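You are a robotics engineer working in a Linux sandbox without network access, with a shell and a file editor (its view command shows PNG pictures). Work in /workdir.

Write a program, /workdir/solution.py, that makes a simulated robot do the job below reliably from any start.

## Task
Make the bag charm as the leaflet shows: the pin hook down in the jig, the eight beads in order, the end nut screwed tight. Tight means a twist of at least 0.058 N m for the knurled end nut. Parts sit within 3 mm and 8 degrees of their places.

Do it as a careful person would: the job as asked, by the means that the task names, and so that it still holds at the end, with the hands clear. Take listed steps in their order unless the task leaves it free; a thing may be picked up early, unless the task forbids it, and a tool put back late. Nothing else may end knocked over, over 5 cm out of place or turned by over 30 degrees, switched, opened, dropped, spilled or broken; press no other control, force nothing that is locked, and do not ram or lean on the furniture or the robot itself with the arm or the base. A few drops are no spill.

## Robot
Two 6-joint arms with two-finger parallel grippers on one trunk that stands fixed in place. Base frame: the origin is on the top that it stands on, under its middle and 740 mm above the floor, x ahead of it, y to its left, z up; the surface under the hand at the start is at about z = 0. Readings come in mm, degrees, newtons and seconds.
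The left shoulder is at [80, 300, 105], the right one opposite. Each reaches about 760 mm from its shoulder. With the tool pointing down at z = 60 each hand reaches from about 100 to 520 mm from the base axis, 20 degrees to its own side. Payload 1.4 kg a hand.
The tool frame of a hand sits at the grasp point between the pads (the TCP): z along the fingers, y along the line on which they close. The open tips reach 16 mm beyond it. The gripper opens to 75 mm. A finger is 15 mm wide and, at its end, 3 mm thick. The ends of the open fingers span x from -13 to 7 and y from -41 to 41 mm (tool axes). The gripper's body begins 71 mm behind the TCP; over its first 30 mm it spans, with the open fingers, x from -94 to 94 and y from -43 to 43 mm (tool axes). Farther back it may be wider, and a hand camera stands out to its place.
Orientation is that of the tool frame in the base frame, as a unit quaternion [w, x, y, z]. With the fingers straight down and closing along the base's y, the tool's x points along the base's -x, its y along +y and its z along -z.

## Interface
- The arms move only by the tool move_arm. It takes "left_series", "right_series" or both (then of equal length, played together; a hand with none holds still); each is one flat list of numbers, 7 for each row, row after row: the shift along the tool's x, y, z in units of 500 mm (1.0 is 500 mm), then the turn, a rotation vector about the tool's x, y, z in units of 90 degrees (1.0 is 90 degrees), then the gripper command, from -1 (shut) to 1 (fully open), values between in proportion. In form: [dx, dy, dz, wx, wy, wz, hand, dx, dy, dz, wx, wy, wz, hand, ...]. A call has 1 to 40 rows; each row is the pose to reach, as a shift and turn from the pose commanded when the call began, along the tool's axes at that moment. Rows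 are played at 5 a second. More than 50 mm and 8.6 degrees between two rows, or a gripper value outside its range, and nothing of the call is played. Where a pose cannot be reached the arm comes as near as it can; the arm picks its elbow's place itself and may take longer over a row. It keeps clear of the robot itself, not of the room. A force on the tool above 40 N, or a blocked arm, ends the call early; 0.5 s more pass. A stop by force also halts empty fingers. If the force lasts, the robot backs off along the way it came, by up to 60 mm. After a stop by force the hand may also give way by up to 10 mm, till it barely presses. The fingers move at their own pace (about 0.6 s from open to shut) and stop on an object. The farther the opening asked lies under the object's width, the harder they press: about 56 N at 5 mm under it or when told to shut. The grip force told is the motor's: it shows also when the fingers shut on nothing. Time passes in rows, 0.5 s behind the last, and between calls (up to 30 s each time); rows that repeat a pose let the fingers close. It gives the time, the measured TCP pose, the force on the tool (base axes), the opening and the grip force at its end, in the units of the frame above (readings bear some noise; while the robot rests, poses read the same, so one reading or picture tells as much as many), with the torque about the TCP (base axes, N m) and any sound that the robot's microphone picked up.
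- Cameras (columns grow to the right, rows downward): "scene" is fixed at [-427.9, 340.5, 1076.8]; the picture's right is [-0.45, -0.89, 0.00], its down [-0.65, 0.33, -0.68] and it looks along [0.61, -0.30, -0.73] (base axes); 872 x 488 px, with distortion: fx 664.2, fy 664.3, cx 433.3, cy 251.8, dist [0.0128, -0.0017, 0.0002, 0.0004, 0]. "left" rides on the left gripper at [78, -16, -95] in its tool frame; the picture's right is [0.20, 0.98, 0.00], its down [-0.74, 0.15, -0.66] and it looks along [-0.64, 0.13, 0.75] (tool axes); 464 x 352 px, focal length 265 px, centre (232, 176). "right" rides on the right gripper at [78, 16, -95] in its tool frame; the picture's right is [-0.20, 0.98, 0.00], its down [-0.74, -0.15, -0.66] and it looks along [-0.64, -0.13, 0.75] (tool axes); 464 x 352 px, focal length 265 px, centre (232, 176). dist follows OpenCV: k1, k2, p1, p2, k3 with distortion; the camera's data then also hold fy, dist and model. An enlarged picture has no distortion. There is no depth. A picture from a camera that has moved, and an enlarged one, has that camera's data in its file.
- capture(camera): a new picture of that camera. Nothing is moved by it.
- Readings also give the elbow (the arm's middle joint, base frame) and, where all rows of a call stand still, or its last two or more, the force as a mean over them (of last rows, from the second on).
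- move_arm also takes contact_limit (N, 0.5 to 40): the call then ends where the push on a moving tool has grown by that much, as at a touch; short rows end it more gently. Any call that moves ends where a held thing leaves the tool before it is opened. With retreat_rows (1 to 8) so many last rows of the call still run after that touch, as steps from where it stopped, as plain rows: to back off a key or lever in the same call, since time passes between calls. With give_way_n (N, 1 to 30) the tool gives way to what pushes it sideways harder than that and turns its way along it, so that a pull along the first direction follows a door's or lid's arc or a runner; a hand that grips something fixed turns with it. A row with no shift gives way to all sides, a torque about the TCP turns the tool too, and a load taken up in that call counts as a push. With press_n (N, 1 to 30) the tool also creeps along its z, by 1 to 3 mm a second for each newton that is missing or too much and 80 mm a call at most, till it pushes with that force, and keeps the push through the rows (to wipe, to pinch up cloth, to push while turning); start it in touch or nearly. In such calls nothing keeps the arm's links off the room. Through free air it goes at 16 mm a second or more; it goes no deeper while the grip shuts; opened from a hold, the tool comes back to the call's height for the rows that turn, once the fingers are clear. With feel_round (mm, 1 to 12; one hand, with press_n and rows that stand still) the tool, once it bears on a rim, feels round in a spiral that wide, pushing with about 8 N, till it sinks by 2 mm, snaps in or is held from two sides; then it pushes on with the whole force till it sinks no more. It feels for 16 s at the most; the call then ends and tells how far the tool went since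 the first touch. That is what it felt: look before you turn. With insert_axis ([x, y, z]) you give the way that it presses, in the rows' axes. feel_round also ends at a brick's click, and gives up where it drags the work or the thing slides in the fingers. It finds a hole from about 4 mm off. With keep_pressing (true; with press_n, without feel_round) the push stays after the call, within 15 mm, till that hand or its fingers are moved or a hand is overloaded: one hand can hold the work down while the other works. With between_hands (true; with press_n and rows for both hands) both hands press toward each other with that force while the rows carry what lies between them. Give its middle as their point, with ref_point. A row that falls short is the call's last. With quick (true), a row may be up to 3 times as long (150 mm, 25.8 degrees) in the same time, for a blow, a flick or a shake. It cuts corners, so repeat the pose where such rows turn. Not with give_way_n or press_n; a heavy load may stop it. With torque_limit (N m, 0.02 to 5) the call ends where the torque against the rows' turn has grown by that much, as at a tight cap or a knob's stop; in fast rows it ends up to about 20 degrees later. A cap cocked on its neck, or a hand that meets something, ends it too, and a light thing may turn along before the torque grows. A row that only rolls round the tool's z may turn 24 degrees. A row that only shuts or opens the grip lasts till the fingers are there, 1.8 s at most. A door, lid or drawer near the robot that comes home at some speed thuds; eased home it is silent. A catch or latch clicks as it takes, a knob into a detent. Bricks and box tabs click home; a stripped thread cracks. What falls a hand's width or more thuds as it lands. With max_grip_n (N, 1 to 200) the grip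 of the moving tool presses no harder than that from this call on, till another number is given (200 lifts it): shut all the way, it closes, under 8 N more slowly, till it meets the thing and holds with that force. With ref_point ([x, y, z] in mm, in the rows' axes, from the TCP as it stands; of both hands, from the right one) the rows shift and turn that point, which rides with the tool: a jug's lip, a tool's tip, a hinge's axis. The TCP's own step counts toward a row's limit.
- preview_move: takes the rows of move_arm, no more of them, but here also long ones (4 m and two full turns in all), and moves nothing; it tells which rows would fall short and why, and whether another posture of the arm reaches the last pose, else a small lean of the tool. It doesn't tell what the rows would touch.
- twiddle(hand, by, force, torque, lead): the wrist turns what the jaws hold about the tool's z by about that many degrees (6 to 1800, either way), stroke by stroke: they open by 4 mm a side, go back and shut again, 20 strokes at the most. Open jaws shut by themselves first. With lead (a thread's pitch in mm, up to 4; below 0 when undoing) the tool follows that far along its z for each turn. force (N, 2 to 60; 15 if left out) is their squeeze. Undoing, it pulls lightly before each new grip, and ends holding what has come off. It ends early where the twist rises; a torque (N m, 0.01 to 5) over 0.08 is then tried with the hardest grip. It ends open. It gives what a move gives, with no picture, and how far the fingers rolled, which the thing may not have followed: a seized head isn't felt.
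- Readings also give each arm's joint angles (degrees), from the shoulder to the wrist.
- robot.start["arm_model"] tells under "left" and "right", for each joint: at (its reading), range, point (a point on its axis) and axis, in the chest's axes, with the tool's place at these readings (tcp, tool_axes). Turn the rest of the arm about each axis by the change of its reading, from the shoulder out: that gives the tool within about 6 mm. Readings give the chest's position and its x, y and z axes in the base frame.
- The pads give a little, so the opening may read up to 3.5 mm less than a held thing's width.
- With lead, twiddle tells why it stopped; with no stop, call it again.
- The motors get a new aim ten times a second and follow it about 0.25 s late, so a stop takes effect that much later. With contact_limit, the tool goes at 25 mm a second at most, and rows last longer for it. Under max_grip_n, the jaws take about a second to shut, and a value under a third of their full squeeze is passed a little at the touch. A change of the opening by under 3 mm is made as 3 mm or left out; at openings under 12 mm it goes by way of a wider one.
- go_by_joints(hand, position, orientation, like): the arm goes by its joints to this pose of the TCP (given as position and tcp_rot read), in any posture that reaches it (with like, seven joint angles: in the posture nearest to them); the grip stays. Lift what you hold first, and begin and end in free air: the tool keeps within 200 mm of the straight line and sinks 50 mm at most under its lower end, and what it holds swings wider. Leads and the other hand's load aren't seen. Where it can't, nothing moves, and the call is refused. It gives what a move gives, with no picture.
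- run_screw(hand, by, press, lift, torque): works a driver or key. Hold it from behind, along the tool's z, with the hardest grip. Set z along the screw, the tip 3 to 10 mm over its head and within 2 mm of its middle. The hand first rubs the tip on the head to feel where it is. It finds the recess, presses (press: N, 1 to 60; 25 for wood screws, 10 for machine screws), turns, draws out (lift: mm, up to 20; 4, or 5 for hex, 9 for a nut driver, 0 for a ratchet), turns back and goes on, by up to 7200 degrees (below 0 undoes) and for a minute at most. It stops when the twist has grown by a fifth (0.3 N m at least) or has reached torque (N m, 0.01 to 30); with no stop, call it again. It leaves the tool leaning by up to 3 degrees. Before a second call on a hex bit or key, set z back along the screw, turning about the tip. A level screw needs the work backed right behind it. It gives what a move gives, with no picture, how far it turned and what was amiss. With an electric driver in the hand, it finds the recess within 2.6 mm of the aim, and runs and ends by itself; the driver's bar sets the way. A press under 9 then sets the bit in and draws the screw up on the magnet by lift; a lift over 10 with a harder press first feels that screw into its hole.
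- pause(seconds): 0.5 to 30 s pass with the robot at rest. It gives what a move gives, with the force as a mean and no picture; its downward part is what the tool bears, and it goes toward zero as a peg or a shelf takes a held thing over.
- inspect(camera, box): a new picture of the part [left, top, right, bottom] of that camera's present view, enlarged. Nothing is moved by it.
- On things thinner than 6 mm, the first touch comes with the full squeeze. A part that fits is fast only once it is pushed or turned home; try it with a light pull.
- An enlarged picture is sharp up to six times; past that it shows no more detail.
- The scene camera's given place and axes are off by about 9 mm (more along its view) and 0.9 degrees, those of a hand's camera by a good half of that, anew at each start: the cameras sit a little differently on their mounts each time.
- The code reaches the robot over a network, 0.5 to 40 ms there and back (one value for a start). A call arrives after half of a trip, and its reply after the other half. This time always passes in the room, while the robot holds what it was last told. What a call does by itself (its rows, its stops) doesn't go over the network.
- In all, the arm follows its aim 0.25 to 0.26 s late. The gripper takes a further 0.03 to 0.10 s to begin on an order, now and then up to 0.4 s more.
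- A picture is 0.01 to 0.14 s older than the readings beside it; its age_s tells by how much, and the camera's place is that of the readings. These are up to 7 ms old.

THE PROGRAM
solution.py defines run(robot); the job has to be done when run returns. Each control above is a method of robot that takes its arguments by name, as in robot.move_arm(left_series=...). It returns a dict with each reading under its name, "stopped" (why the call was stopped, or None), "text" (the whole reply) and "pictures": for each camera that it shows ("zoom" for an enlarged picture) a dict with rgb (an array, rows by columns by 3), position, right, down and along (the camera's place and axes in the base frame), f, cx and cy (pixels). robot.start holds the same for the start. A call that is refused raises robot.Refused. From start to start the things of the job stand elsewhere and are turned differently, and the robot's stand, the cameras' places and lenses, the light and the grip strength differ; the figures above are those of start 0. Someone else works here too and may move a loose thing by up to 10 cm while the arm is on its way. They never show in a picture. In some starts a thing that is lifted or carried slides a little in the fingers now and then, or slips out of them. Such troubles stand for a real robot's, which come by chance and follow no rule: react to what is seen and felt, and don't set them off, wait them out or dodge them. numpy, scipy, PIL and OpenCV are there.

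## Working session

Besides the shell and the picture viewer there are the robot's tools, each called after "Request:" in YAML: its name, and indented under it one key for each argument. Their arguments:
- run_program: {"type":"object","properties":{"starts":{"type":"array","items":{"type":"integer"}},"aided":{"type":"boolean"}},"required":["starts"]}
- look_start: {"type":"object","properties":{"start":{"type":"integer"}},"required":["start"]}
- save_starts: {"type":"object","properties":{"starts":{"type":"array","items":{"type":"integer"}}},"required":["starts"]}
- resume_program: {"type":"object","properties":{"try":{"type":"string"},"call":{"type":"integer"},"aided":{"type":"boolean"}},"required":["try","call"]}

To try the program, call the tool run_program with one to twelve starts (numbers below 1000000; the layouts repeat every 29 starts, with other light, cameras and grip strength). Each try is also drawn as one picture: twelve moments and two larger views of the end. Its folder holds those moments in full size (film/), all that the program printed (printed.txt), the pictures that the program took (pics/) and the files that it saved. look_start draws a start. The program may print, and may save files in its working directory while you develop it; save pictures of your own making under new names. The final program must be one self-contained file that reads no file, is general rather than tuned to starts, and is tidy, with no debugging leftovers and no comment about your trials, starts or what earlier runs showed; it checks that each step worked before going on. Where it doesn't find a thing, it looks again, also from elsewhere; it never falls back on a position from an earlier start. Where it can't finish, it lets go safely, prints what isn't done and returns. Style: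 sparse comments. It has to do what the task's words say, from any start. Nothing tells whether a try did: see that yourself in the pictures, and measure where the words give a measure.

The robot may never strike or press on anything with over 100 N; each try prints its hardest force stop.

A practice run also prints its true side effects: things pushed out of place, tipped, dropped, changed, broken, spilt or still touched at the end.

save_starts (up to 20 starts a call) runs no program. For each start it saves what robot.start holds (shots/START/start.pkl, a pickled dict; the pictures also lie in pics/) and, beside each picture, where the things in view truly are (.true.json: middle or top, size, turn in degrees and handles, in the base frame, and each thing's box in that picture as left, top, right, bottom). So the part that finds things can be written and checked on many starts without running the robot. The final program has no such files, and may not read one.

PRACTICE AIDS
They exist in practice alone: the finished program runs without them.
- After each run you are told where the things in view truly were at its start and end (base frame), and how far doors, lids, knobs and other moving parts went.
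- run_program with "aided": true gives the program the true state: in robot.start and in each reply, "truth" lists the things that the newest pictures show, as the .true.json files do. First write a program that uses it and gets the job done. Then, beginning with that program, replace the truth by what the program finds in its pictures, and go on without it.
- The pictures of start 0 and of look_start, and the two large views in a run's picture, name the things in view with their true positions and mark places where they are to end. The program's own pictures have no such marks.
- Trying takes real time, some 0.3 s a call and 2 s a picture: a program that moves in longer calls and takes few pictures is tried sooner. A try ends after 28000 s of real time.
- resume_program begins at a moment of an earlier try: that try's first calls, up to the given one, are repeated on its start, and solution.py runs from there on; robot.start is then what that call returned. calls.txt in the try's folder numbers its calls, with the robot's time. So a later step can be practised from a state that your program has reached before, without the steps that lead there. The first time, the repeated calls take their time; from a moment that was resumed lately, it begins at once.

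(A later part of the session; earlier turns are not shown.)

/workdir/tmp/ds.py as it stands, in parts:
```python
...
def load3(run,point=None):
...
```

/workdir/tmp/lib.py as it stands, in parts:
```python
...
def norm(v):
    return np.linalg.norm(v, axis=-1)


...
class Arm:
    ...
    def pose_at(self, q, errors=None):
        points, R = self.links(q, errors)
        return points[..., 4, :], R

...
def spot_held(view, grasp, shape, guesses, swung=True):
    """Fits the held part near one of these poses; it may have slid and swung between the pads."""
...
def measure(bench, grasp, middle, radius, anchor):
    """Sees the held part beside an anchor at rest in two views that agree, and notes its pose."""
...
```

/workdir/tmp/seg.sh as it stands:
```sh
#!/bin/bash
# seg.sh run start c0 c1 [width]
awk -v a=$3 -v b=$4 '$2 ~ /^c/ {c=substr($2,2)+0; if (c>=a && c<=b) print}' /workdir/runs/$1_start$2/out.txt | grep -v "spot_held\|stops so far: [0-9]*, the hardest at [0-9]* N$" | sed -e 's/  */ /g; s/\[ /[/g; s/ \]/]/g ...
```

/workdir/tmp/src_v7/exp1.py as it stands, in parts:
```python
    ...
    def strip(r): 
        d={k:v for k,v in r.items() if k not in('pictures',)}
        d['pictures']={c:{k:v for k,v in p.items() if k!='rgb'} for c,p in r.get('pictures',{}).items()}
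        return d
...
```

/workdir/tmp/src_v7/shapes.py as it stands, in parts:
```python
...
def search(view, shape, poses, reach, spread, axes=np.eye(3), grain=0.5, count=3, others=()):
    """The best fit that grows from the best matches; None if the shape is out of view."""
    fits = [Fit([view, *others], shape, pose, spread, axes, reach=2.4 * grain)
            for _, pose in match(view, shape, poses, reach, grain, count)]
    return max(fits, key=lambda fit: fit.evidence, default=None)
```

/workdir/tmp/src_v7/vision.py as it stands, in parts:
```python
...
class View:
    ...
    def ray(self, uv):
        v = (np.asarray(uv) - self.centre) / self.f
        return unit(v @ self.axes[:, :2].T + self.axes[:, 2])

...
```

```bash
cd /workdir; awk '$2 ~ /^c/ {c=substr($2,2)+0; if (c>=620 && c<=626) print}' runs/044_start225/out.txt | sed -e 's/  */ /g; s/\[ /[/g' | cut -c1-330;  tmp/seg.sh 044 225 654 700 200; python tmp/show.py 044_225 288-295
```

```text
 788 c620 go left [278.2 47.9 209.7] err [2. 0.7 0.6] F [-0.1, -1.1, -0.6] open 14.2
 789 c621 spot_held(v288 grasp(left hp[-0.2 0.2 11.8] axis[-0.5 0. -0.87] open31) (([286.32 48.73 200.19],arr)) True) -> fit([287.6 48.2 199.8] z[-0. -0. 1.] s0.55 e39 sh0.84)
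 795 c623 spot_held(v289 grasp(left hp[-0.2 0.2 11.8] axis[-0.5 0. -0.87] open31) (([287.64 48.17 199.78],arr),([286.32 48.73 200.19],arr)) False) -> fit([278.9 57.8 204.5] z[-0.01 0. 1. ] s0.30 e0 sh0.52)
 795 c623 measure(grasp(left hp[-0.2 0.2 11.8] axis[-0.5 0. -0.87] open31) [284.34 48.03 184.05] 30 (,([284.34 48.03 180.05],arr))) -> ([266.29 45.08 209.22],arr)
 799 c626 go left [298.2 51.4 201.1] err [0.2 0.7 0.4] F [0.3, -1.7, 0.8] open 14.2
 877 c654 TRUTH charm [280 50 93] y90 t0 | purple [280 49 133] y-178 t0
 877 c654 checkpoint traced9
 877 c654 STEP start_nut
 883 c658 examine(nut@[162.6 18.1 13.9] z[-0. 0.06 1.]) -> False
 892 c666 hunt(nut (v303,v304,v305) [162.61 18.09 13.94] 5) -> nut@[173. -3.8 7.6] z[0. -0. 1.]
 892 c666 find_part(nut [162.61 18.09 13.94]) -> nut@[173. -3.8 7.6] z[0. -0. 1.]
 895 c667 park(left [1.13 0.18 1.82 1.14 -0.22 -1.48]) -> None
 899 c669 examine(nut@[173. -3.8 7.6] z[0. -0. 1.]) -> True
 902 c669 plan(nut@[172.1 -3.5 7.6] z[0. 0. 1.]) -> grasp(left hp[0.2 0. 12.5] axis[-0.5 0. -0.87] open31)
 907 c670 park(right [-1.22 -0.2 2.3 0.52 -0.03 -0.02]) -> None
 910 c672 refit(nut@[172.1 -3.5 7.6] z[0. 0. 1.] (v309)) -> None
 912 c675 go left [169. 6.6 31.5] err [0.8 -0.1 -0.1] F [-0.8, 0.0, 0.3] open 30.7
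 912 c676 refit(nut@[173.6 -6.1 7.6] z[0. 0. 1.] (v309,v310)) -> None
 915 c679 go left [171.6 -0.7 18.4] err [-0.1 -0.9 0.3] F [0.8, -1.3, 4.8] open 30.7
 916 c680 shut left 25 -> 13.9
 919 c682 take(grasp(left hp[0.2 0. 12.5] axis[-0.5 0. -0.87] open31)) -> None
 923 c683 carry(grasp(left hp[1.3 0.6 12.2] axis[-0.5 -0. -0.86] open31)) -> (arr,[284.34 48.03 180.25])
 926 c686 go left [279.3 47.5 210.7] err [0.2 0.5 -0.6] F [0.8, -2.3, 1.3] open 13.9
 932 c689 measure(grasp(left hp[1.3 0.6 12.2] axis[-0.5 -0. -0.86] open31) [284.34 48.03 184.05] 30 (,([284.34 48.03 180.05],arr))) -> ([285.47 48.65 199.4],arr)
 936 c692 go left [278.1 47.4 210.1] err [0.9 -0.7 -0.5] F [0.6, -0.7, 0.6] open 13.9
 941 c696 measure(grasp(left hp[0.3 0.7 12.3] axis[-0.52 -0.01 -0.85] open31) [284.34 48.03 184.05] 30 (,([284.34 48.03 180.05],arr))) -> ([285.96 48.08 198.96],arr)
 944 c699 go left [277. 46.7 209.9] err [0.8 -0.2 -0.5] F [-1.4, 2.9, -2.7] open 13.9
```

View /workdir/tmp/o.png

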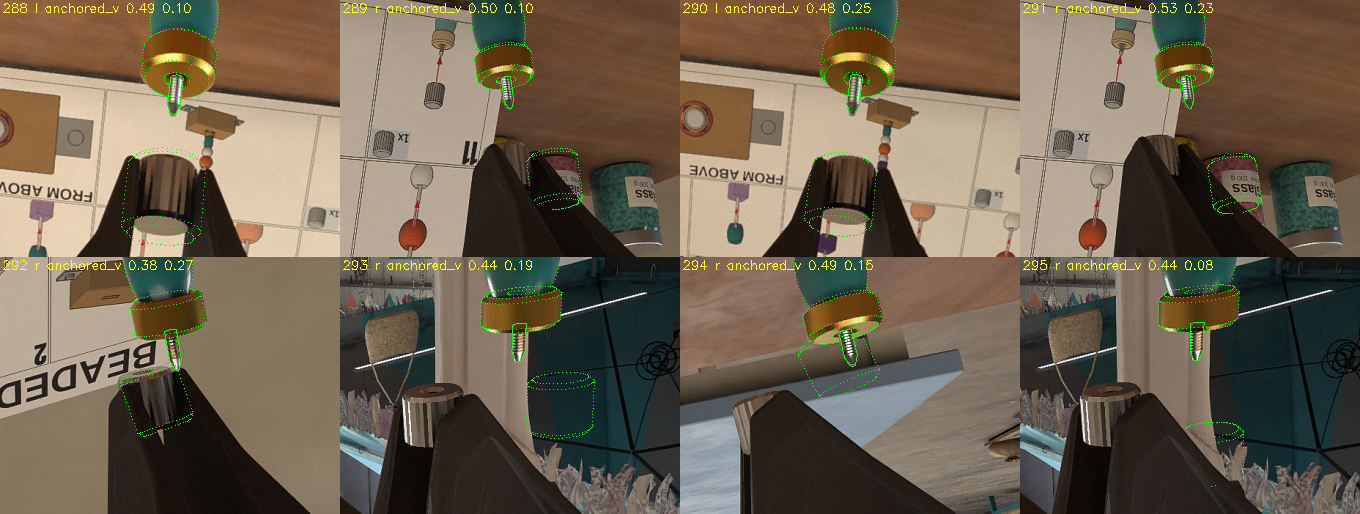

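```bash
cd /workdir; python - <<'E'
import re,glob,numpy as np
num=r'\[\s*([-\d.]+)\s+([-\d.]+)\s+([-\d.]+)\s*\]'
D=[];S=[]
for f in sorted(glob.glob('runs/0[34]*/out.txt')):
    first=None;step=''
    for l in open(f):
        if 'STEP' in l: step=l.split('STEP')[1].strip(); first=None
        if 'spot_held(' in l:
            m=re.search(r'\(\('+num,l)
            if first is None and m: first=np.array(m.groups(),float)
            m=re.search(r' s([\d.]+) e(-?\d+) sh([\d.]+)',l)
            if m: S.append((float(m[1]),int(m[2]),float(m[3]),f[5:17],step,l.split()[1]))
        elif 'measure(' in l:
            m=re.search(r'-> \('+num,l)
            if m and first is not None: D.append((np.linalg.norm(np.array(m.groups(),float)-first),f[5:17],step,l.split()[1]))
            first=None
        else: first=None if 'go ' in l or 'beside' in l else first
print(len(D)); 
for d in sorted(D)[::-1][:22]: print('%.1f'%d[0],*d[1:])
print(len(S)); 
for s in sorted(S,key=lambda s:s[1])[:40]: print(*s)
E
grep -n "evidence" src/shapes.py
```

```text
870
22.3 044_start225 start_nut c623
18.7 044_start223 stand_pin c161
18.6 044_start223 stand_pin c154
12.5 044_start211 stand_pin c195
10.5 044_start211 stand_pin c192
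8.8 030_start153 thread purple c514
8.3 044_start211 stand_pin c202
8.3 030_start170 stand_pin c204
8.2 030_start170 stand_pin c201
8.1 030_start170 stand_pin c198
7.3 030_start170 stand_pin c188
6.2 030_start170 stand_pin c193
6.0 043_start203 stand_pin c277
5.8 030_start161 thread purple c418
5.7 044_start224 thread gold c201
5.5 043_start213 thread gold c189
5.4 030_start153 thread teal c577
5.3 030_start170 thread purple c484
5.2 030_start153 thread purple c509
5.1 043_start203 thread gold c320
4.9 043_start206 thread purple c404
4.9 030_start161 thread purple c444
2069
0.27 -4 1.0 044_start225 start_nut c630
0.28 -1 0.4 043_start213 start_nut c563
0.3 0 0.4 043_start213 start_nut c562
0.3 0 0.52 044_start225 start_nut c623
0.32 2 0.24 044_start211 stand_pin c202
0.32 3 0.36 044_start211 stand_pin c200
0.35 4 0.86 030_start157 thread white c418
0.32 4 0.83 032_start180 thread purple c438
0.33 4 0.29 043_start203 stand_pin c273
0.41 5 0.36 043_start216 thread teal c445
0.36 5 0.46 043_start217 start_nut c598
0.33 5 0.33 044_start223 stand_pin c158
0.48 6 0.16 043_start216 thread teal c468
0.37 6 0.43 043_start217 start_nut c595
0.35 7 0.54 030_start170 thread purple c515
0.41 7 0.33 043_start206 start_nut c551
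0.42 7 0.29 043_start216 start_nut c544
0.45 8 0.26 032_start176 thread white c427
0.43 8 0.52 032_start182 thread orange c369
0.55 8 0.14 043_start216 thread teal c447
0.53 8 0.17 043_start216 thread teal c460
0.52 8 0.18 043_start216 thread teal c475
0.43 8 0.29 043_start216 start_nut c545
0.43 9 0.33 043_start206 start_nut c552
0.37 9 0.71 044_start211 start_nut c710
0.41 9 0.4 044_start223 start_nut c552
0.34 10 0.91 030_start153 thread purple c526
0.42 10 0.62 032_start180 thread orange c335
0.45 10 0.5 032_start182 thread orange c368
0.42 10 0.69 032_start182 thread orange c373
0.34 10 0.91 043_start221 thread purple c473
0.4 10 0.56 044_start226 start_nut c542
0.43 11 0.86 030_start157 thread white c402
0.43 11 0.85 030_start157 thread white c414
0.43 11 0.56 030_start161 start_nut c679
0.38 11 0.92 032_start180 thread white c308
0.37 11 0.94 032_start186 thread white c392
0.6 11 0.3 043_start216 thread teal c449
0.34 11 0.86 044_start211 thread purple c529
0.39 12 0.91 030_start153 thread white c377
314:        self.score, self.evidence = support.mean(), (support - 0.3).sum()
325:    return max(fits, key=lambda fit: fit.evidence, default=None)
```

```bash
cd /workdir; tmp/seg.sh 044 223 140 181 210; echo; tmp/seg.sh 044 211 165 300 230
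```

```text
 192 c140 go right [418.4 -29. 43.2] err [1.3 0.8 0.1] F [1.2, 1.0, 0.0] open 19.1
 192 c141 refit(pin@[417.1 17.7 21.6] z[0.06 -1. 0.] (v107,v108)) -> None
 194 c144 go right [417.9 -20.7 30.3] err [0.4 1.1 0.3] F [3.5, -0.2, -0.1] open 19.1
 195 c145 shut right 25 -> 2.3
 197 c147 take(grasp(right hp[29.7 0. 27.] axis[-0.87 0. -0.5] open19)) -> None
 201 c148 carry(grasp(right hp[28.5 -0.4 26.9] axis[-0.87 -0. -0.5] open19)) -> (arr,[279.23 152.92 33.52])
 204 c151 go right [277.2 144.1 104.7] err [-0.3 0.7 0.3] F [0.2, -1.6, -0.1] open 2.3
 210 c154 measure(grasp(right hp[28.5 -0.4 26.9] axis[-0.87 -0. -0.5] open19) [279.23 152.92 51.52] 36 (,([279.23 152.92 33.52],arr))) -> ([272.01 170.22 71.72],arr)
 214 c157 go right [282.9 130.1 101.7] err [0.3 -0.1 0.9] F [0.9, 1.6, 0.5] open 2.3
 325 c161 measure(grasp(right hp[16.6 9.2 37.6] axis[-0.82 -0.01 -0.57] open19) [279.23 152.92 51.52] 36 (,([279.23 152.92 33.52],arr))) -> ([287.49 136.75 61.85],arr)
 329 c164 go right [274.8 145.1 107.1] err [0.1 0.8 0.7] F [0.9, 0.4, 1.1] open 2.3
 330 c166 measure(grasp(right hp[29. -2.3 29.6] axis[-0.83 -0.01 -0.55] open19) [279.23 152.92 51.52] 36 (,([279.23 152.92 33.52],arr))) -> ([280.11 153.59 66.9],arr)
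 332 c167 go right [274.4 145.9 107.6] err [-0.5 -0.1 0.1] F [-1.7, -1.9, -0.4] open 2.3
 333 c169 measure(grasp(right hp[29.5 -3.2 29.6] axis[-0.83 -0. -0.56] open19) [279.23 152.92 51.52] 36 (,([279.23 152.92 33.52],arr))) -> ([278.95 152.94 66.99],arr)
 333 c169 align(grasp(right hp[28.5 -0.4 26.9] axis[-0.87 -0. -0.5] open19) [279.23 152.92 66.52] arr [279.23 152.92 51.52] 36 (,([279.23 152.92 33.52],arr))) -> arr
 335 c170 go right [274.4 145.9 96.3] err [0.6 0.6 1.2] F [0.1, 0.4, 0.3] open 2.3
 337 c171 go right [274.4 145.9 89.3] err [0.3 -0.3 1.] F [0.2, 0.6, 1.3] open 2.3
 338 c172 go right [274.4 145.9 82.3] err [0.1 0.2 -0.9] F [-0.2, -0.7, 0.0] open 2.3
 340 c173 go right [274.4 145.9 73.8] err [0.2 -0.1 0.3] F [0.4, 0.3, 0.7] open 2.3
 340 c173 lower(grasp(right hp[29.2 -3.4 29.4] axis[-0.83 0. -0.56] open19) arr arr) -> True
 341 c177 confirm(pin@[279.2 152.9 33.5] z[0. 0. 1.]) -> fit([279.1 152.9 33.3] z[-0. 0. 1.] s0.59 e66 sh0.47)
 343 c180 stance(1.80) -> ([278.68 152.33 33.3],arr)
 343 c180 straighten() -> None
 344 c181 TRUTH charm [280 150 93] y90 t0
 344 c181 checkpoint stand_pin1
 344 c181 STEP thread gold

 222 c171 hunt(nut [29] None 3) -> nut@[18.7 -200.1 7.6] z[-0. -0. 1.]
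 222 c171 jig [179.63 -100.17 0.04] 90.40529948118348 rest [329.75 -304.99 -0.01] teal@[105.6 33.5 10.1] z[0. 0. 1.] teal@[250.7 -153.3 10.1] z[0. 0. 1.] purple@[89.2 -43.7 8.4] z[0. 0. 1.] orange@[89.9 -159.2 11.5] z[0. 0. 1.] pi
 223 c172 TRUTH 
 223 c172 checkpoint take_stock0
 223 c172 STEP stand_pin
 238 c176 examine_pin([329.75 -304.99 21.49] [-0.01 1. -0.]) -> True
 238 c176 find_pin() -> None
 250 c176 plan(pin@[329.6 -242. 21.5] z[0.02 -1. 0.]) -> grasp(right hp[29.7 0. 27.] axis[-0.87 0. -0.5] open19)
 257 c178 refit(pin@[329.6 -242. 21.5] z[0.02 -1. 0.] (v148)) -> None
 258 c180 go right [326.3 -290.1 43.] err [-0.2 0.3 -0.3] F [-2.3, 2.2, -0.2] open 19.4
 258 c181 refit(pin@[327.8 -243.5 21.4] z[0.01 -1. 0.] (v148,v149)) -> None
 260 c184 go right [327.7 -282.2 29.2] err [-0.3 -0.3 -0.2] F [-0.4, 0.4, -1.3] open 19.4
 262 c185 shut right 25 -> 2.3
 263 c187 take(grasp(right hp[29.7 0. 27.] axis[-0.87 0. -0.5] open19)) -> None
 271 c188 carry(grasp(right hp[29. 0.1 27.7] axis[-0.87 0. -0.5] open19)) -> (arr,[179.63 -100.17 33.54])
 272 c189 go right [178.3 -109.5 105.5] err [-0.5 -0.3 -0.] F [1.2, -0.1, 0.4] open 2.3
 281 c192 measure(grasp(right hp[29. 0.1 27.7] axis[-0.87 0. -0.5] open19) [179.63 -100.17 51.54] 36 (,([179.63 -100.17 33.54],arr))) -> ([171.57 -94.43 69.84],arr)
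 283 c193 go right [184.7 -115.2 102.6] err [-0.2 0. -0.1] F [1.2, -0.9, 1.4] open 2.3
 285 c195 measure(grasp(right hp[23.5 8.6 30.4] axis[-0.85 -0.01 -0.52] open19) [179.63 -100.17 51.54] 36 (,([179.63 -100.17 33.54],arr))) -> ([170.29 -91.94 69.52],arr)
 289 c198 go right [196.8 -122.1 99.] err [-0.2 1.6 1.7] F [-0.2, 0.5, 4.1] open 2.3
 299 c202 measure(grasp(right hp[17.6 19. 34.] axis[-0.87 -0.02 -0.49] open19) [179.63 -100.17 51.54] 36 (,([179.63 -100.17 33.54],arr))) -> ([177.65 -90.56 70.57],arr)
 301 c203 STRAYED right 11.0 mm 3.6 deg rows 3 [20.06 -50.26 155.73 29.02 -49.59 -33.82] [20.35 -50.29 155.91 31.19 -47.04 -33.25]
 302 c204 STRAYED right 15.2 mm 4.7 deg rows 2 [20.3 -50.75 155.91 28.94 -49.12 -32.75] [20.83 -50.87 156.32 31.98 -46.29 -31.91]
 302 c205 STRAYED right 19.7 mm 5.7 deg rows 2 [20.6 -50.89 156.04 28.65 -48.83 -32.25] [21.08 -50.97 156.58 32.77 -45.98 -31.59]
 304 c206 align(grasp(right hp[29. 0.1 27.7] axis[-0.87 0. -0.5] open19) [179.63 -100.17 66.54] arr [179.63 -100.17 51.54] 36 (,([179.63 -100.17 33.54],arr))) TROUBLE the arm is blocked
 304 c206 MISHAP stand_pin the arm is blocked
 304 c206 STEP traced
 307 c206 plan(pin@[437.6 226.4 4.5] z[-0.34 -0.94 0.]) -> grasp(left hp[28. 0. 34.6] axis[-0.82 0. -0.57] open19)
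 307 c206 handy_way(left [417.08 170.03 0.] pin@[327.9 -242.9 21.] z[0.01 -1. -0.01]) -> ([-0.34 -0.94 0.],1.00)
 310 c206 plan(pin@[266.6 -551.7 4.5] z[0.64 0.77 0.]) -> grasp(right hp[28. 0. 34.6] axis[-0.82 0. -0.57] open19)
 310 c206 handy_way(right [305.13 -505.69 0.] pin@[327.9 -242.9 21.] z[0.01 -1. -0.01]) -> ([0.64 0.77 0.],1.00)
 320 c207 carry(grasp(right hp[11.9 21.2 39.7] axis[-0.88 0.05 -0.48] open19)) -> (arr,[350.38 -251.34 4.56])
 323 c209 go right [327.5 -282. 31.] err [0.2 -0.3 -0.8] F [-1.7, 2.0, 1.1] open 2.3
 325 c212 put_down(grasp(right hp[11.9 21.2 39.7] axis[-0.88 0.05 -0.48] open19)) -> None
 325 c212 let_go() -> None
 328 c213 park(left) -> None
 329 c214 park(right) -> None
 329 c214 recover() -> None
 330 c215 TRUTH 
 330 c215 checkpoint traced0
 330 c215 STEP stand_pin
 339 c220 examine_pin([353.73 -311.23 2.9] [0.06 -1. -0.]) -> True
 339 c220 find_pin() -> None
 347 c220 plan(pin@[329.3 -242.3 21.5] z[0. -1. 0.]) -> grasp(right hp[28. 0. 29.6] axis[-0.82 0. -0.57] open19)
 353 c222 refit(pin@[329.3 -242.3 21.5] z[0. -1. 0.] (v159)) -> None
 355 c225 go right [326.4 -291.7 41.9] err [0.1 -0.1 -0.5] F [-1.0, 0.8, 0.1] open 19.7
 356 c226 refit(pin@[327.1 -242.9 22.1] z[0. -1. -0.01] (v159,v160)) -> None
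 356 c227 go right [327.3 -283.6 29.9] err [-0.1 0. -0.4] F [2.6, -2.2, 0.3] open 19.7
 358 c228 shut right 25 -> 2.3
 360 c230 take(grasp(right hp[28. 0. 29.6] axis[-0.82 0. -0.57] open19)) -> None
 368 c231 carry(grasp(right hp[27.9 -0.6 29.2] axis[-0.82 -0. -0.57] open19)) -> (arr,[179.63 -100.17 33.54])
 371 c234 go right [177.6 -108. 106.2] err [0.7 -0.1 1.6] F [0.4, 0.6, 0.4] open 2.3
 377 c237 measure(grasp(right hp[27.9 -0.6 29.2] axis[-0.82 -0. -0.57] open19) [179.63 -100.17 51.54] 36 (,([179.63 -100.17 33.54],arr))) -> ([178.22 -99.32 65.47],arr)
 380 c240 go right [179.5 -107.8 109.] err [0.2 -0.4 -0.2] F [-3.0, 0.2, -2.5] open 2.3
 382 c242 measure(grasp(right hp[29.8 1.5 31.2] axis[-0.81 -0.01 -0.59] open19) [179.63 -100.17 51.54] 36 (,([179.63 -100.17 33.54],arr))) -> ([180.62 -100.86 66.08],arr)
 383 c243 go right [179. -107.7 109.3] err [0.2 0.1 0.] F [0.1, 1.1, -1.6] open 2.3
 385 c245 measure(grasp(right hp[30.1 0.8 31.3] axis[-0.81 -0. -0.59] open19) [179.63 -100.17 51.54] 36 (,([179.63 -100.17 33.54],arr))) -> ([179.95 -100.44 66.82],arr)
 385 c245 align(grasp(right hp[27.9 -0.6 29.2] axis[-0.82 -0. -0.57] open19) [179.63 -100.17 66.54] arr [179.63 -100.17 51.54] 36 (,([179.63 -100.17 33.54],arr))) -> arr
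 387 c246 go right [178.7 -107.6 98.] err [0.7 -0.6 0.4] F [-0.4, 1.7, 0.6] open 2.3
 389 c247 go right [178.7 -107.6 91.] err [-0.2 0.2 -0.5] F [-0.7, -0.5, 1.0] open 2.3
 390 c248 go right [178.7 -107.6 84.] err [-0.7 0.4 1.3] F [0.9, -0.7, 1.0] open 2.3
 392 c249 go right [178.7 -107.6 75.5] err [0.4 0. 0.] F [-0.5, -2.7, 6.5] open 2.3
 392 c249 lower(grasp(right hp[30.1 0.6 30.9] axis[-0.81 -0.01 -0.58] open19) arr arr) -> True
 394 c256 confirm(pin@[179.6 -100.2 33.5] z[0. -0. 1.]) -> fit([179.8 -99.9 33.4] z[0.01 0.01 1.] s0.51 e49 sh0.49)
 430 c257 park(left [2.31 -0.65 2.15 1.27 0.59 1.]) -> None
 469 c257 stance(1.80) TROUBLE no clear way for the arm
 469 c257 straighten() TROUBLE no clear way for the arm
 469 c257 MISHAP stand_pin no clear way for the arm
 469 c257 STEP traced
 483 c263 let_go() -> None
 483 c263 park(left) -> None
 527 c263 park(right) TROUBLE no clear way for the arm
 527 c263 recover() TROUBLE no clear way for the arm
 527 c263 MISHAP traced no clear way for the arm
 527 c263 STEP traced
 540 c265 let_go() -> None
 540 c265 park(left) -> None
 543 c266 park(right) -> None
 547 c270 stance(1.80) -> ([179.93 -100.14 33.4],arr)
 547 c270 straighten() -> None
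 547 c270 recover() -> None
 547 c271 TRUTH charm [180 -100 93] y90 t0
 547 c271 checkpoint traced1
 547 c271 STEP thread gold
 555 c273 examine(gold@[304.3 -132.8 4.4] z[0. 0. 1.]) -> True
 558 c273 plan(gold@[304.7 -132.3 4.5] z[0. 0. 1.]) -> grasp(right hp[1.4 0. 14.8] axis[-0.64 0. -0.77] open34)
 563 c275 refit(gold@[304.7 -132.3 4.5] z[0. 0. 1.] (v171)) -> None
 565 c277 go right [297.7 -149.9 28.2] err [-0.1 -0.2 -0.3] F [-1.4, -0.3, 0.0] open 33.1
 565 c278 refit(gold@[305.6 -133.7 4.5] z[-0. -0. 1.] (v171,v172)) -> None
 566 c279 go right [300.9 -142.6 17.5] err [0.2 0.4 0.3] F [0.0, 0.0, 2.2] open 33.1
 567 c280 shut right 25 -> 17.7
 569 c282 take(grasp(right hp[1.4 0. 14.8] axis[-0.64 0. -0.77] open34)) -> None
 572 c283 carry(grasp(right hp[2.2 0.2 14.3] axis[-0.64 -0. -0.77] open34)) -> (arr,[179.63 -100.17 84.04])
 575 c286 go right [176.1 -106.8 208.9] err [0.2 0.1 0.8] F [0.4, 0.7, 0.5] open 17.7
 580 c289 measure(grasp(right hp[2.2 0.2 14.3] axis[-0.64 -0. -0.77] open34) [179.63 -100.17 184.04] 30 (,([179.63 -100.17 180.04],arr))) -> ([180.24 -99.27 195.65],arr)
 582 c291 go right [175.7 -107.6 210.6] err [0.1 0. 0.3] F [0.2, -0.3, -1.0] open 17.7
 583 c293 measure(grasp(right hp[2.6 0.3 16.2] axis[-0.64 -0. -0.77] open34) [179.63 -100.17 184.04] 30 (,([179.63 -100.17 180.04],arr))) -> ([179.24 -100.45 196.73],arr)
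 583 c293 align(grasp(right hp[2.2 0.2 14.3] axis[-0.64 -0. -0.77] open34) [179.63 -100.17 196.54] arr [179.63 -100.17 184.04] 30 (,([179.63 -100.17 180.04],arr))) -> arr
 585 c296 go right [176.2 -107.4 203.7] err [0.5 0.2 0.4] F [0.8, 0.6, 0.0] open 17.7
 586 c298 measure(grasp(right hp[3. 0.6 16.] axis[-0.64 0. -0.77] open34) [179.63 -100.17 184.04] 30 (,([179.63 -100.17 180.04],arr))) -> ([180.93 -100.31 189.9],arr)
 588 c300 go right [175.3 -107.1 203.8] err [0.3 -0.5 0.3] F [-1.0, -0.1, -0.8] open 17.7
```

```bash
cd /workdir; for r in "223 151 166" "211 189 202"; do set -- $r; awk -v a=$2 -v b=$3 '$2 ~ /^c/ {c=substr($2,2)+0; if (c>=a && c<=b) print}' runs/044_start$1/out.txt | grep spot_held | sed -e 's/  */ /g; s/\[ /[/g; s/grasp([^)]*)//' | cut -c1-200; done; python tmp/show.py 044_223 109-114 044_211 150-157
```

```text
 204 c152 spot_held(v109  (([278.98 153.63 66.82],arr)) True) -> fit([268.1 145.9 74.6] z[0.01 0.09 1. ] s0.54 e33 sh0.32)
 209 c154 spot_held(v110  (([268.06 145.87 74.57],arr),([278.98 153.63 66.82],arr)) True) -> fit([281.3 156.6 65.6] z[-0.01 -0.06 1. ] s0.51 e38 sh0.37)
 214 c158 spot_held(v111  (([279.45 152.73 67.32],arr)) True) -> fit([285.2 152.9 81.7] z[-0.07 -0.27 0.96] s0.33 e5 sh0.33)
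 215 c159 spot_held(v112  (([285.18 152.87 81.74],arr),([279.45 152.73 67.32],arr)) True) -> fit([285.7 139.5 62.9] z[0.01 0.02 1. ] s0.55 e45 sh0.37)
 325 c161 spot_held(v113  (([285.69 139.45 62.86],arr),([279.45 152.73 67.32],arr)) True) -> fit([286.8 137. 62.2] z[-0.01 0.02 1. ] s0.62 e56 sh0.36)
 329 c165 spot_held(v114  (([279.36 154.03 67.29],arr)) True) -> fit([280.1 153.5 67. ] z[-0.01 -0.02 1. ] s0.45 e29 sh0.39)
 330 c166 spot_held(v115  (([280.06 153.51 66.95],arr),([279.36 154.03 67.29],arr)) True) -> fit([279.4 153.7 67.2] z[-0.01 -0.01 1. ] s0.63 e58 sh0.36)
 273 c190 spot_held(v150  (([179.15 -100.86 66.45],arr)) True) -> fit([169. -107.7 72.4] z[0.01 0.1 0.99] s0.46 e21 sh0.30)
 280 c192 spot_held(v151  (([169.03 -107.66 72.39],arr),([179.15 -100.86 66.45],arr)) True) -> fit([177.4 -101.1 65.6] z[0. -0. 1.] s0.43 e23 sh0.37)
 283 c194 spot_held(v152  (([179.17 -100.15 66.47],arr)) True) -> fit([168.5 -104.4 70.6] z[0.01 0.11 0.99] s0.57 e34 sh0.29)
 285 c195 spot_held(v153  (([168.47 -104.4 70.62],arr),([179.17 -100.15 66.47],arr)) True) -> fit([184.1 -106.3 62.8] z[-0. 0.02 1. ] s0.41 e21 sh0.38)
 290 c199 spot_held(v154  (([179.5 -98.35 68.39],arr)) True) -> fit([176.9 -100.6 64.7] z[-0. 0.08 1. ] s0.52 e31 sh0.33)
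 291 c200 spot_held(v155  (([176.87 -100.57 64.71],arr),([179.5 -98.35 68.39],arr)) True) -> fit([179.4 -92.5 70. ] z[-0.01 -0.07 1. ] s0.32 e3 sh0.36)
 298 c202 spot_held(v156  (([179.44 -92.46 70. ],arr),([179.5 -98.35 68.39],arr)) True) -> fit([172.9 -94.7 70.1] z[-0.06 0.03 1. ] s0.32 e2 sh0.24)
```

View /workdir/tmp/o.png

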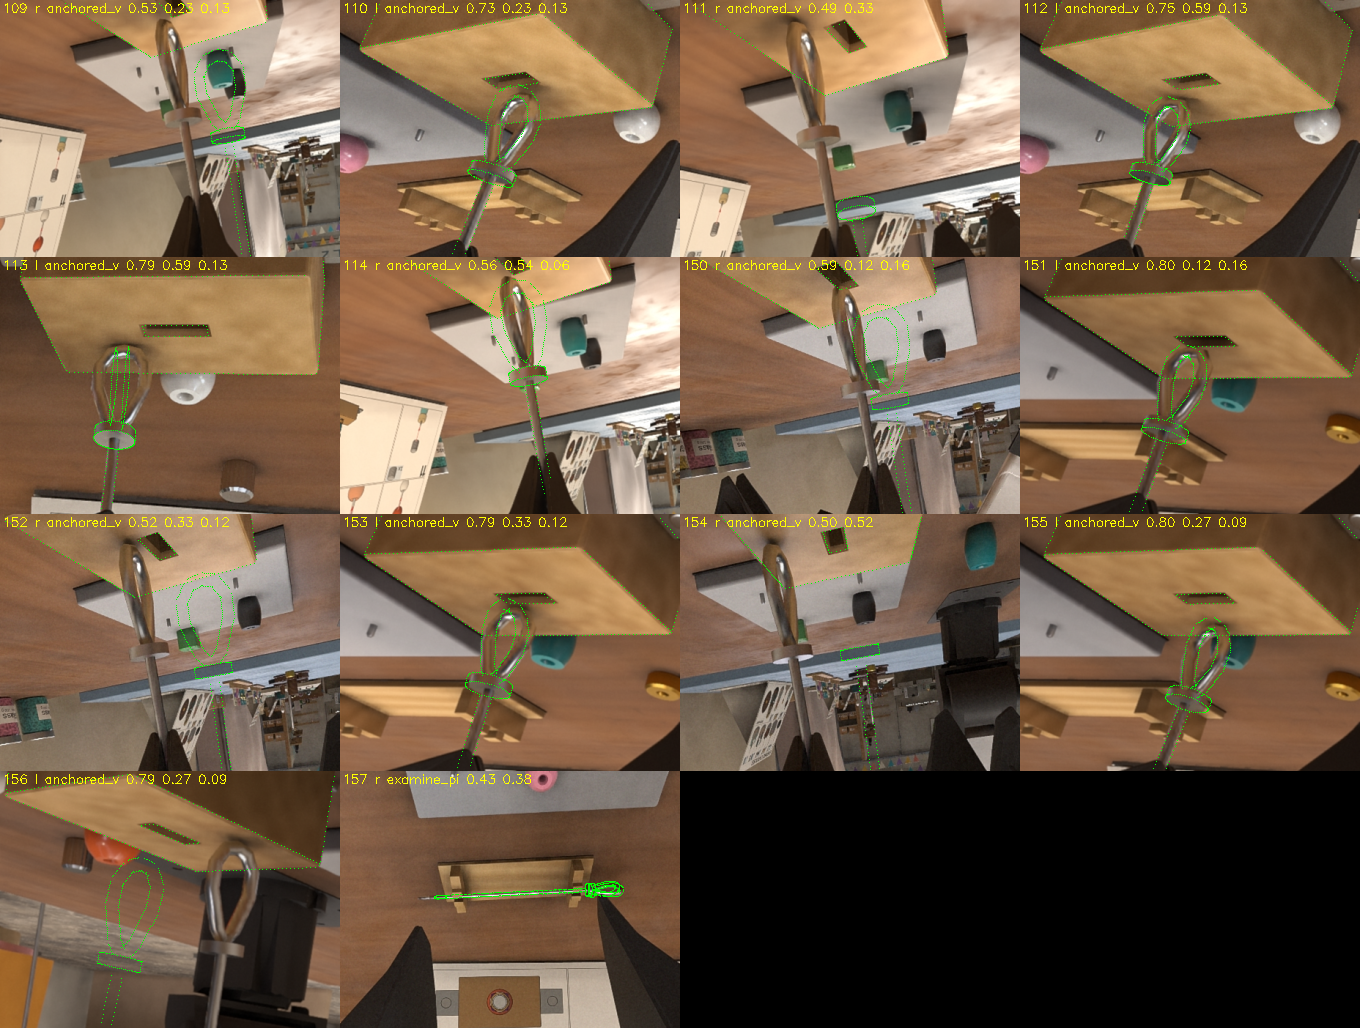

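```bash
cd /workdir; sed -n 185,325p src/shapes.py; grep -n "def slide" -A8 src/vision.py; grep -n "def load3" -A25 tmp/ds.py
```

```text
def rod(low, high, gap=1.2):
    return Wire(np.array([low, high])[:, None] * UP, 1.5, gap)


SHANK = Group(DISC, rod(COLLAR + 2, PIN_TIP - 10), Raised(POINT, PIN_TIP))
PIN_ENDS = Group(HOOK, DISC, rod(COLLAR + 2, PIN_TIP - 10, 4.0), Raised(POINT, PIN_TIP))
PIN = Kind("pin", Group(HOOK, SHANK), 3, PIN_TIP, 1)
FINGER = np.array([(-0.2, -2, -0.9), (-11, -2, -0.9), (0.5, -2, -14), (-22.5, -2, -14), (0, -0.1, 0), (0, 1, 0),
                   (-0.1, 1.2, -0.9), (1, 2.8, -14), (-21, 2.8, -14), (-11, 1.2, -0.9)])


def behind_fingers(eye, points, pose, opening):
    """Which points the fingers or body of a hand at this pose hide from the eye."""
    p, R = pose
    eye, points = (eye - p) @ R, (points - p) @ R
    hidden = np.zeros(len(points), bool)
    for sign, out in itertools.product((-1, 1), (0.4, 2, 5, 9, 14, 20)):
        share = (sign * (opening / 2 + out) - eye[1]) / (points[:, 1] - eye[1] + 1e-9)
        x, _, z = (eye + share[:, None] * (points - eye)).T
        thick = np.interp(z, [-60, -8, 16], [30, 6, 3])
        hidden |= ((share > 0) & (share < 1) & (z < 17) & (z > -70) & (out < thick)
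                   & (x < 7.5 - 0.06 * z) & (x > np.interp(z, [-60, -30, 17], [-70, -41, -5])))
    share = (-62 - eye[2]) / (points[:, 2] - eye[2] + 1e-9)
    x, y, _ = (eye + share[:, None] * (points - eye)).T
    return hidden | ((share > 0) & (share < 1) & (x < 14) & (x > -95) & (np.abs(y) < 50))


def seen_edges(view, shape, pose):
    """World points of a shape's visible edges, their picture positions and normals there."""
    p, R = pose
    points, directions = shape.edges((view.eye - p) @ R)
    points, directions = p + points @ R.T, directions @ R.T
    uv = view.project(points)
    along = unit(view.project(points + 0.1 * directions) - uv)
    keep = view.inside(uv, 3) & ~view.covered(points)
    return points[keep], uv[keep], along[keep] @ [[0, 1], [-1, 0]], keep.mean()


def edge_field(view, shrink):
    """Edge direction as a doubled-angle vector of up to unit length, at a lower resolution."""
    if shrink not in view.fields:
        image = view.rgb.astype(np.float32)
        if shrink > 1:
            image = cv2.resize(image, None, fx=1 / shrink, fy=1 / shrink, interpolation=cv2.INTER_AREA)
        image = cv2.GaussianBlur(image, (0, 0), 0.8 if shrink > 1 else 1.1)
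        light = image.mean(2, keepdims=True) + 30
        dx, dy = (cv2.Sobel(image, -1, *order) / (8 * light) for order in ((1, 0), (0, 1)))
        xx, yy, xy = (dx * dx).sum(2), (dy * dy).sum(2), (dx * dy).sum(2)
        view.fields[shrink] = np.stack([xx - yy, 2 * xy], -1) / (xx + yy + 0.035 ** 2)[..., None]
    return view.fields[shrink]


def doubled(normals):
    return np.c_[normals[:, 0] ** 2 - normals[:, 1] ** 2, 2 * normals[:, 0] * normals[:, 1]]


def match(view, shape, poses, reach, grain=0.5, count=3):
    """The best of these poses, each slid across the view by up to reach; grain is mm a cell."""
    if view.depth(poses[0][0]) < 30:
        return []
    scale = view.f / view.depth(poses[0][0])
    shrink = max(1, int(round(grain * scale)))
    r = int(np.ceil(reach * scale / shrink))
    field = np.pad(edge_field(view, shrink), ((r, r + 1), (r, r + 1), (0, 0)))
    windows = np.lib.stride_tricks.sliding_window_view(field, (2 * r + 1, 2 * r + 1), (0, 1))
    found = []
    for p, R in poses:
        _, uv, normals, _ = seen_edges(view, shape, (p, R))
        if len(uv) < 12:
            continue
        column, row = (uv / shrink).astype(int).T
        scores = np.einsum("nc,ncij->ij", doubled(normals).astype(np.float32), windows[row, column]) / (len(uv) + 25)
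        i, j = np.unravel_index(scores.argmax(), scores.shape)
        ray = view.ray(view.project(p) + shrink * np.array([j - r, i - r]))
        found.append((float(scores[i, j]), (view.eye + ray * norm(p - view.eye), R)))
    return sorted(found, key=lambda f: -f[0])[:count]


def edge_offsets(view, uv, normals, reach):
    """How far along each normal the likeliest edge lies, and how clear it is (0 to 1)."""
    if "smooth" not in view.fields:
        view.fields["smooth"] = cv2.GaussianBlur(view.rgb.astype(np.float32), (0, 0), 0.7)
    step = max(0.5, reach / 12)
    steps = np.arange(-int(reach / step) - 2, int(reach / step) + 3) * step
    across = normals @ [[0, 1], [-1, 0]]
    at = uv[:, None, None] + steps[:, None, None] * normals[:, None, None] + np.array([[-1.5], [0], [1.5]]) * across[:, None, None]
    profile = sample(view.fields["smooth"], at).mean(2)
    slope = norm(profile[:, 2:] - profile[:, :-2]) / (2 * step) / (profile.mean((1, 2))[:, None] + 30)
    before, middle, after = slope[:, :-2], slope[:, 1:-1], slope[:, 2:]
    clear = middle ** 2 / (middle ** 2 + 0.03 ** 2) * ((middle >= before) & (middle > after))
    pick = (clear * middle ** 0.3 * np.exp(-(steps[2:-2] / reach) ** 2)).argmax(1)
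    a, b, c = (v[np.arange(len(uv)), pick] for v in (before, middle, after))
    return steps[2:-2][pick] + step * np.clip(0.5 * (a - c) / (a - 2 * b + c - 1e-9), -0.5, 0.5), clear[np.arange(len(uv)), pick]


class Fit:
    """A shape's pose, fitted to the edges in some views.

    It is held to the prior pose by spread: shifts and turns along and about the given axes.
    """

    def __init__(self, views, shape, pose, spread, axes=np.eye(3), prior=None, reach=1.2):
        self.p, self.R = pose
        prior = pose if prior is None else prior
        hold = np.kron(np.eye(2), axes.T) / np.asarray(spread, float)[:, None]
        for share in (1, 1, 0.6, 0.4, 0.25, 0.2, 0.2):
            rows, wants = [hold], [-hold @ np.r_[self.p - prior[0], rotvec(self.R @ prior[1].T)]]
            support, facings, self.shown = [], [np.zeros((10, 2))], 0.0
            for view in views:
                points, uv, normals, shown = seen_edges(view, shape, self.pose)
                if len(points) < 8:
                    continue
                scale = view.f / view.depth(points)
                span = max(2.0, reach * share * scale.mean())
                offset, clear = edge_offsets(view, uv, normals, span)
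                push = normals @ view.axes[:, :2].T - np.sum(normals * (uv - view.centre), 1)[:, None] / view.f * view.axes[:, 2]
                weight = np.sqrt(clear / (1 + (offset / (0.35 * span)) ** 2)) / max(1.0, 0.12 * scale.mean())
                rows.append(np.c_[push, np.cross(points - self.p, push)] * (scale * weight)[:, None])
                wants.append(offset * weight)
                facing = np.sum(sample(edge_field(view, 1), uv + offset[:, None] * normals) * doubled(normals), 1)
                support.append(np.maximum(facing, 0) * np.exp(-(offset / max(1.0, 0.2 * scale.mean())) ** 2))
                facings.append(doubled(normals))
                self.shown = max(self.shown, shown)
            rows = np.concatenate(rows)
            self.doubt = np.linalg.inv(rows.T @ rows)
            change = self.doubt @ (rows.T @ np.concatenate(wants))
            self.p, self.R = self.p + change[:3], turn(change[3:]) @ self.R
        support = np.concatenate([np.zeros(10)] + support)
        self.one_sided = norm(support @ np.concatenate(facings)) / (support.sum() + 1e-9)
        self.score, self.evidence = support.mean(), (support - 0.3).sum()

    @property
    def pose(self):
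        return self.p, self.R


def search(view, shape, poses, reach, spread, axes=np.eye(3), grain=0.5, count=3, others=()):
    """The best fit that grows from the best matches; None if the shape is out of view."""
    fits = [Fit([view, *others], shape, pose, spread, axes, reach=2.4 * grain)
            for _, pose in match(view, shape, poses, reach, grain, count)]
    return max(fits, key=lambda fit: fit.evidence, default=None)
71:    def slide(self, by):
72-        self.eye = self.eye + by
73-        self.tools = [((p + by * (hand[0] is self.camera), R), opening)
74-                      for hand, ((p, R), opening) in zip(self.hands, self.tools)]
75-
76-    def covered(self, points):
77-        hidden = np.zeros(len(points), bool)
78-        for pose, opening in self.tools:
79-            if norm(pose[0] - points[0]) < norm(self.eye - points[0]) + 50:
86:def load3(run,point=None):
87-    D=pickle.load(open(glob.glob('/workdir/runs/'+run.replace('_','_start'))[0]+'/log.pkl','rb'))
88-    b=Bench(types.SimpleNamespace(start=D['start'])); cams={c.side:c for c in b.cameras}; V=[]
89-    restore(b,D['state'] if point is None else [s for n,s in D['points'] if n==point][-1])
90-    for e in D['log']:
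91-        v=View.__new__(View); v.camera=cams[e['side']]; v.table=e['table']; v.rgb=cv2.imdecode(e['png'],1); v.f=e['f']; v.centre=e['centre']; v.size=np.array(v.rgb.shape[1::-1]); v.joints=e['joints']; v.fields={}
92-        v.hands=[(cams[s],q,o) for s,q,o in e['hands']]; v.update(); v.e=e; v.tag=e['tag']; V.append(v)
93-    b.D=D
94-    return b,V
95-def wides(V): return [v for v in V if v.tag=='scene_tiles'][:9]+[v for v in V if v.tag=='look_round' and v.f<300]
```

```bash
cd /workdir/tmp; export OMP_NUM_THREADS=1 OPENBLAS_NUM_THREADS=1; cat > t56.py <<'E'
from ds import *
for run in sys.argv[1:]:
    b,V=load3(run); ys=[]
    for v in V:
        if v.tag!='anchored_view' or len(v.e['marks'])<2: continue
        arm,q,op=[h for h in v.hands if h[0] is v.camera][0]
        if op>23 or op<5: continue
        uv,score,_=list(v.e['marks'].values())[1]
        if score<.45: continue
        p,R=arm.pose_at(q); d=norm(p+12*R[:,2]-v.eye)
        y=(v.eye+v.ray(uv)*d-p)@R[:,1]; ys.append((y.max()+y.min())/2)
    ys=np.array(ys); print(run,len(ys),np.percentile(ys,[0,10,50,90,100]).round(1),flush=True)
E
(python t56.py 043_203 043_206 043_213 043_216 043_217 043_221 > a.txt &  python t56.py 044_223 044_224 044_225 044_226 044_207 044_211 > b.txt; wait); cat a.txt b.txt; sed -n 40,84p ../src/vision.py
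```

```text
043_203 23 [-0.4 -0.2 -0.1  0.3  0.3]
043_206 26 [-0.4 -0.2  0.2  0.5  0.6]
043_213 19 [-0.4 -0.2  0.3  0.5  0.6]
043_216 19 [-0.5 -0.5 -0.1  0.   0.4]
043_217 25 [-1.  -0.6 -0.2  0.3  0.4]
043_221 15 [-0.3 -0.2  0.2  0.3  0.4]
044_223 24 [-0.3 -0.3  0.   0.3  0.5]
044_224 27 [-0.6 -0.5  0.1  0.4  0.5]
044_225 41 [-0.5 -0.4 -0.1  0.5  0.6]
044_226 30 [-0.2 -0.2  0.1  0.4  0.7]
044_207 25 [-0.5 -0.4  0.1  0.2  0.2]
044_211 23 [-0.3 -0.2 -0.   0.2  0.3]

    def __init__(self, picture):
        self.errors = np.zeros(6)
        self.given = np.array(picture["position"]), picture_axes(picture)

    def picture_joints(self, picture):
        return self.joints

    def camera_pose(self, joints, errors=None):
        errors = self.errors if errors is None else errors
        batch = np.shape(joints)[:-1]
        return (np.broadcast_to(self.given[0] + self.given[1] @ errors[:3], batch + (3,)),
                np.broadcast_to(self.given[1] @ turn(errors[3:]), batch + (3, 3)))


class View:
    """A picture, with the pose of its camera by the present calibration."""

    def __init__(self, camera, picture, table):
        self.camera, self.table = camera, table
        self.rgb = np.ascontiguousarray(picture["rgb"])
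        self.f, self.centre = picture["f"], np.array([picture["cx"], picture["cy"]])
        self.size = np.array(self.rgb.shape[1::-1])
        self.joints = camera.picture_joints(picture)
        self.hands, self.fields = [], {}
        self.update()

    def update(self):
        self.eye, self.axes = self.camera.camera_pose(self.joints)
        self.tools = [(arm.pose_at(q), opening) for arm, q, opening in self.hands]

    def slide(self, by):
        self.eye = self.eye + by
        self.tools = [((p + by * (hand[0] is self.camera), R), opening)
                      for hand, ((p, R), opening) in zip(self.hands, self.tools)]

    def covered(self, points):
        hidden = np.zeros(len(points), bool)
        for pose, opening in self.tools:
            if norm(pose[0] - points[0]) < norm(self.eye - points[0]) + 50:
                hidden |= behind_fingers(self.eye, points, pose, opening)
        return hidden

    def colours(self, blur=0.7):
        return log_colours(cv2.GaussianBlur(self.rgb.astype(np.float32), (0, 0), blur)) - self.table.astype(np.float32)
```

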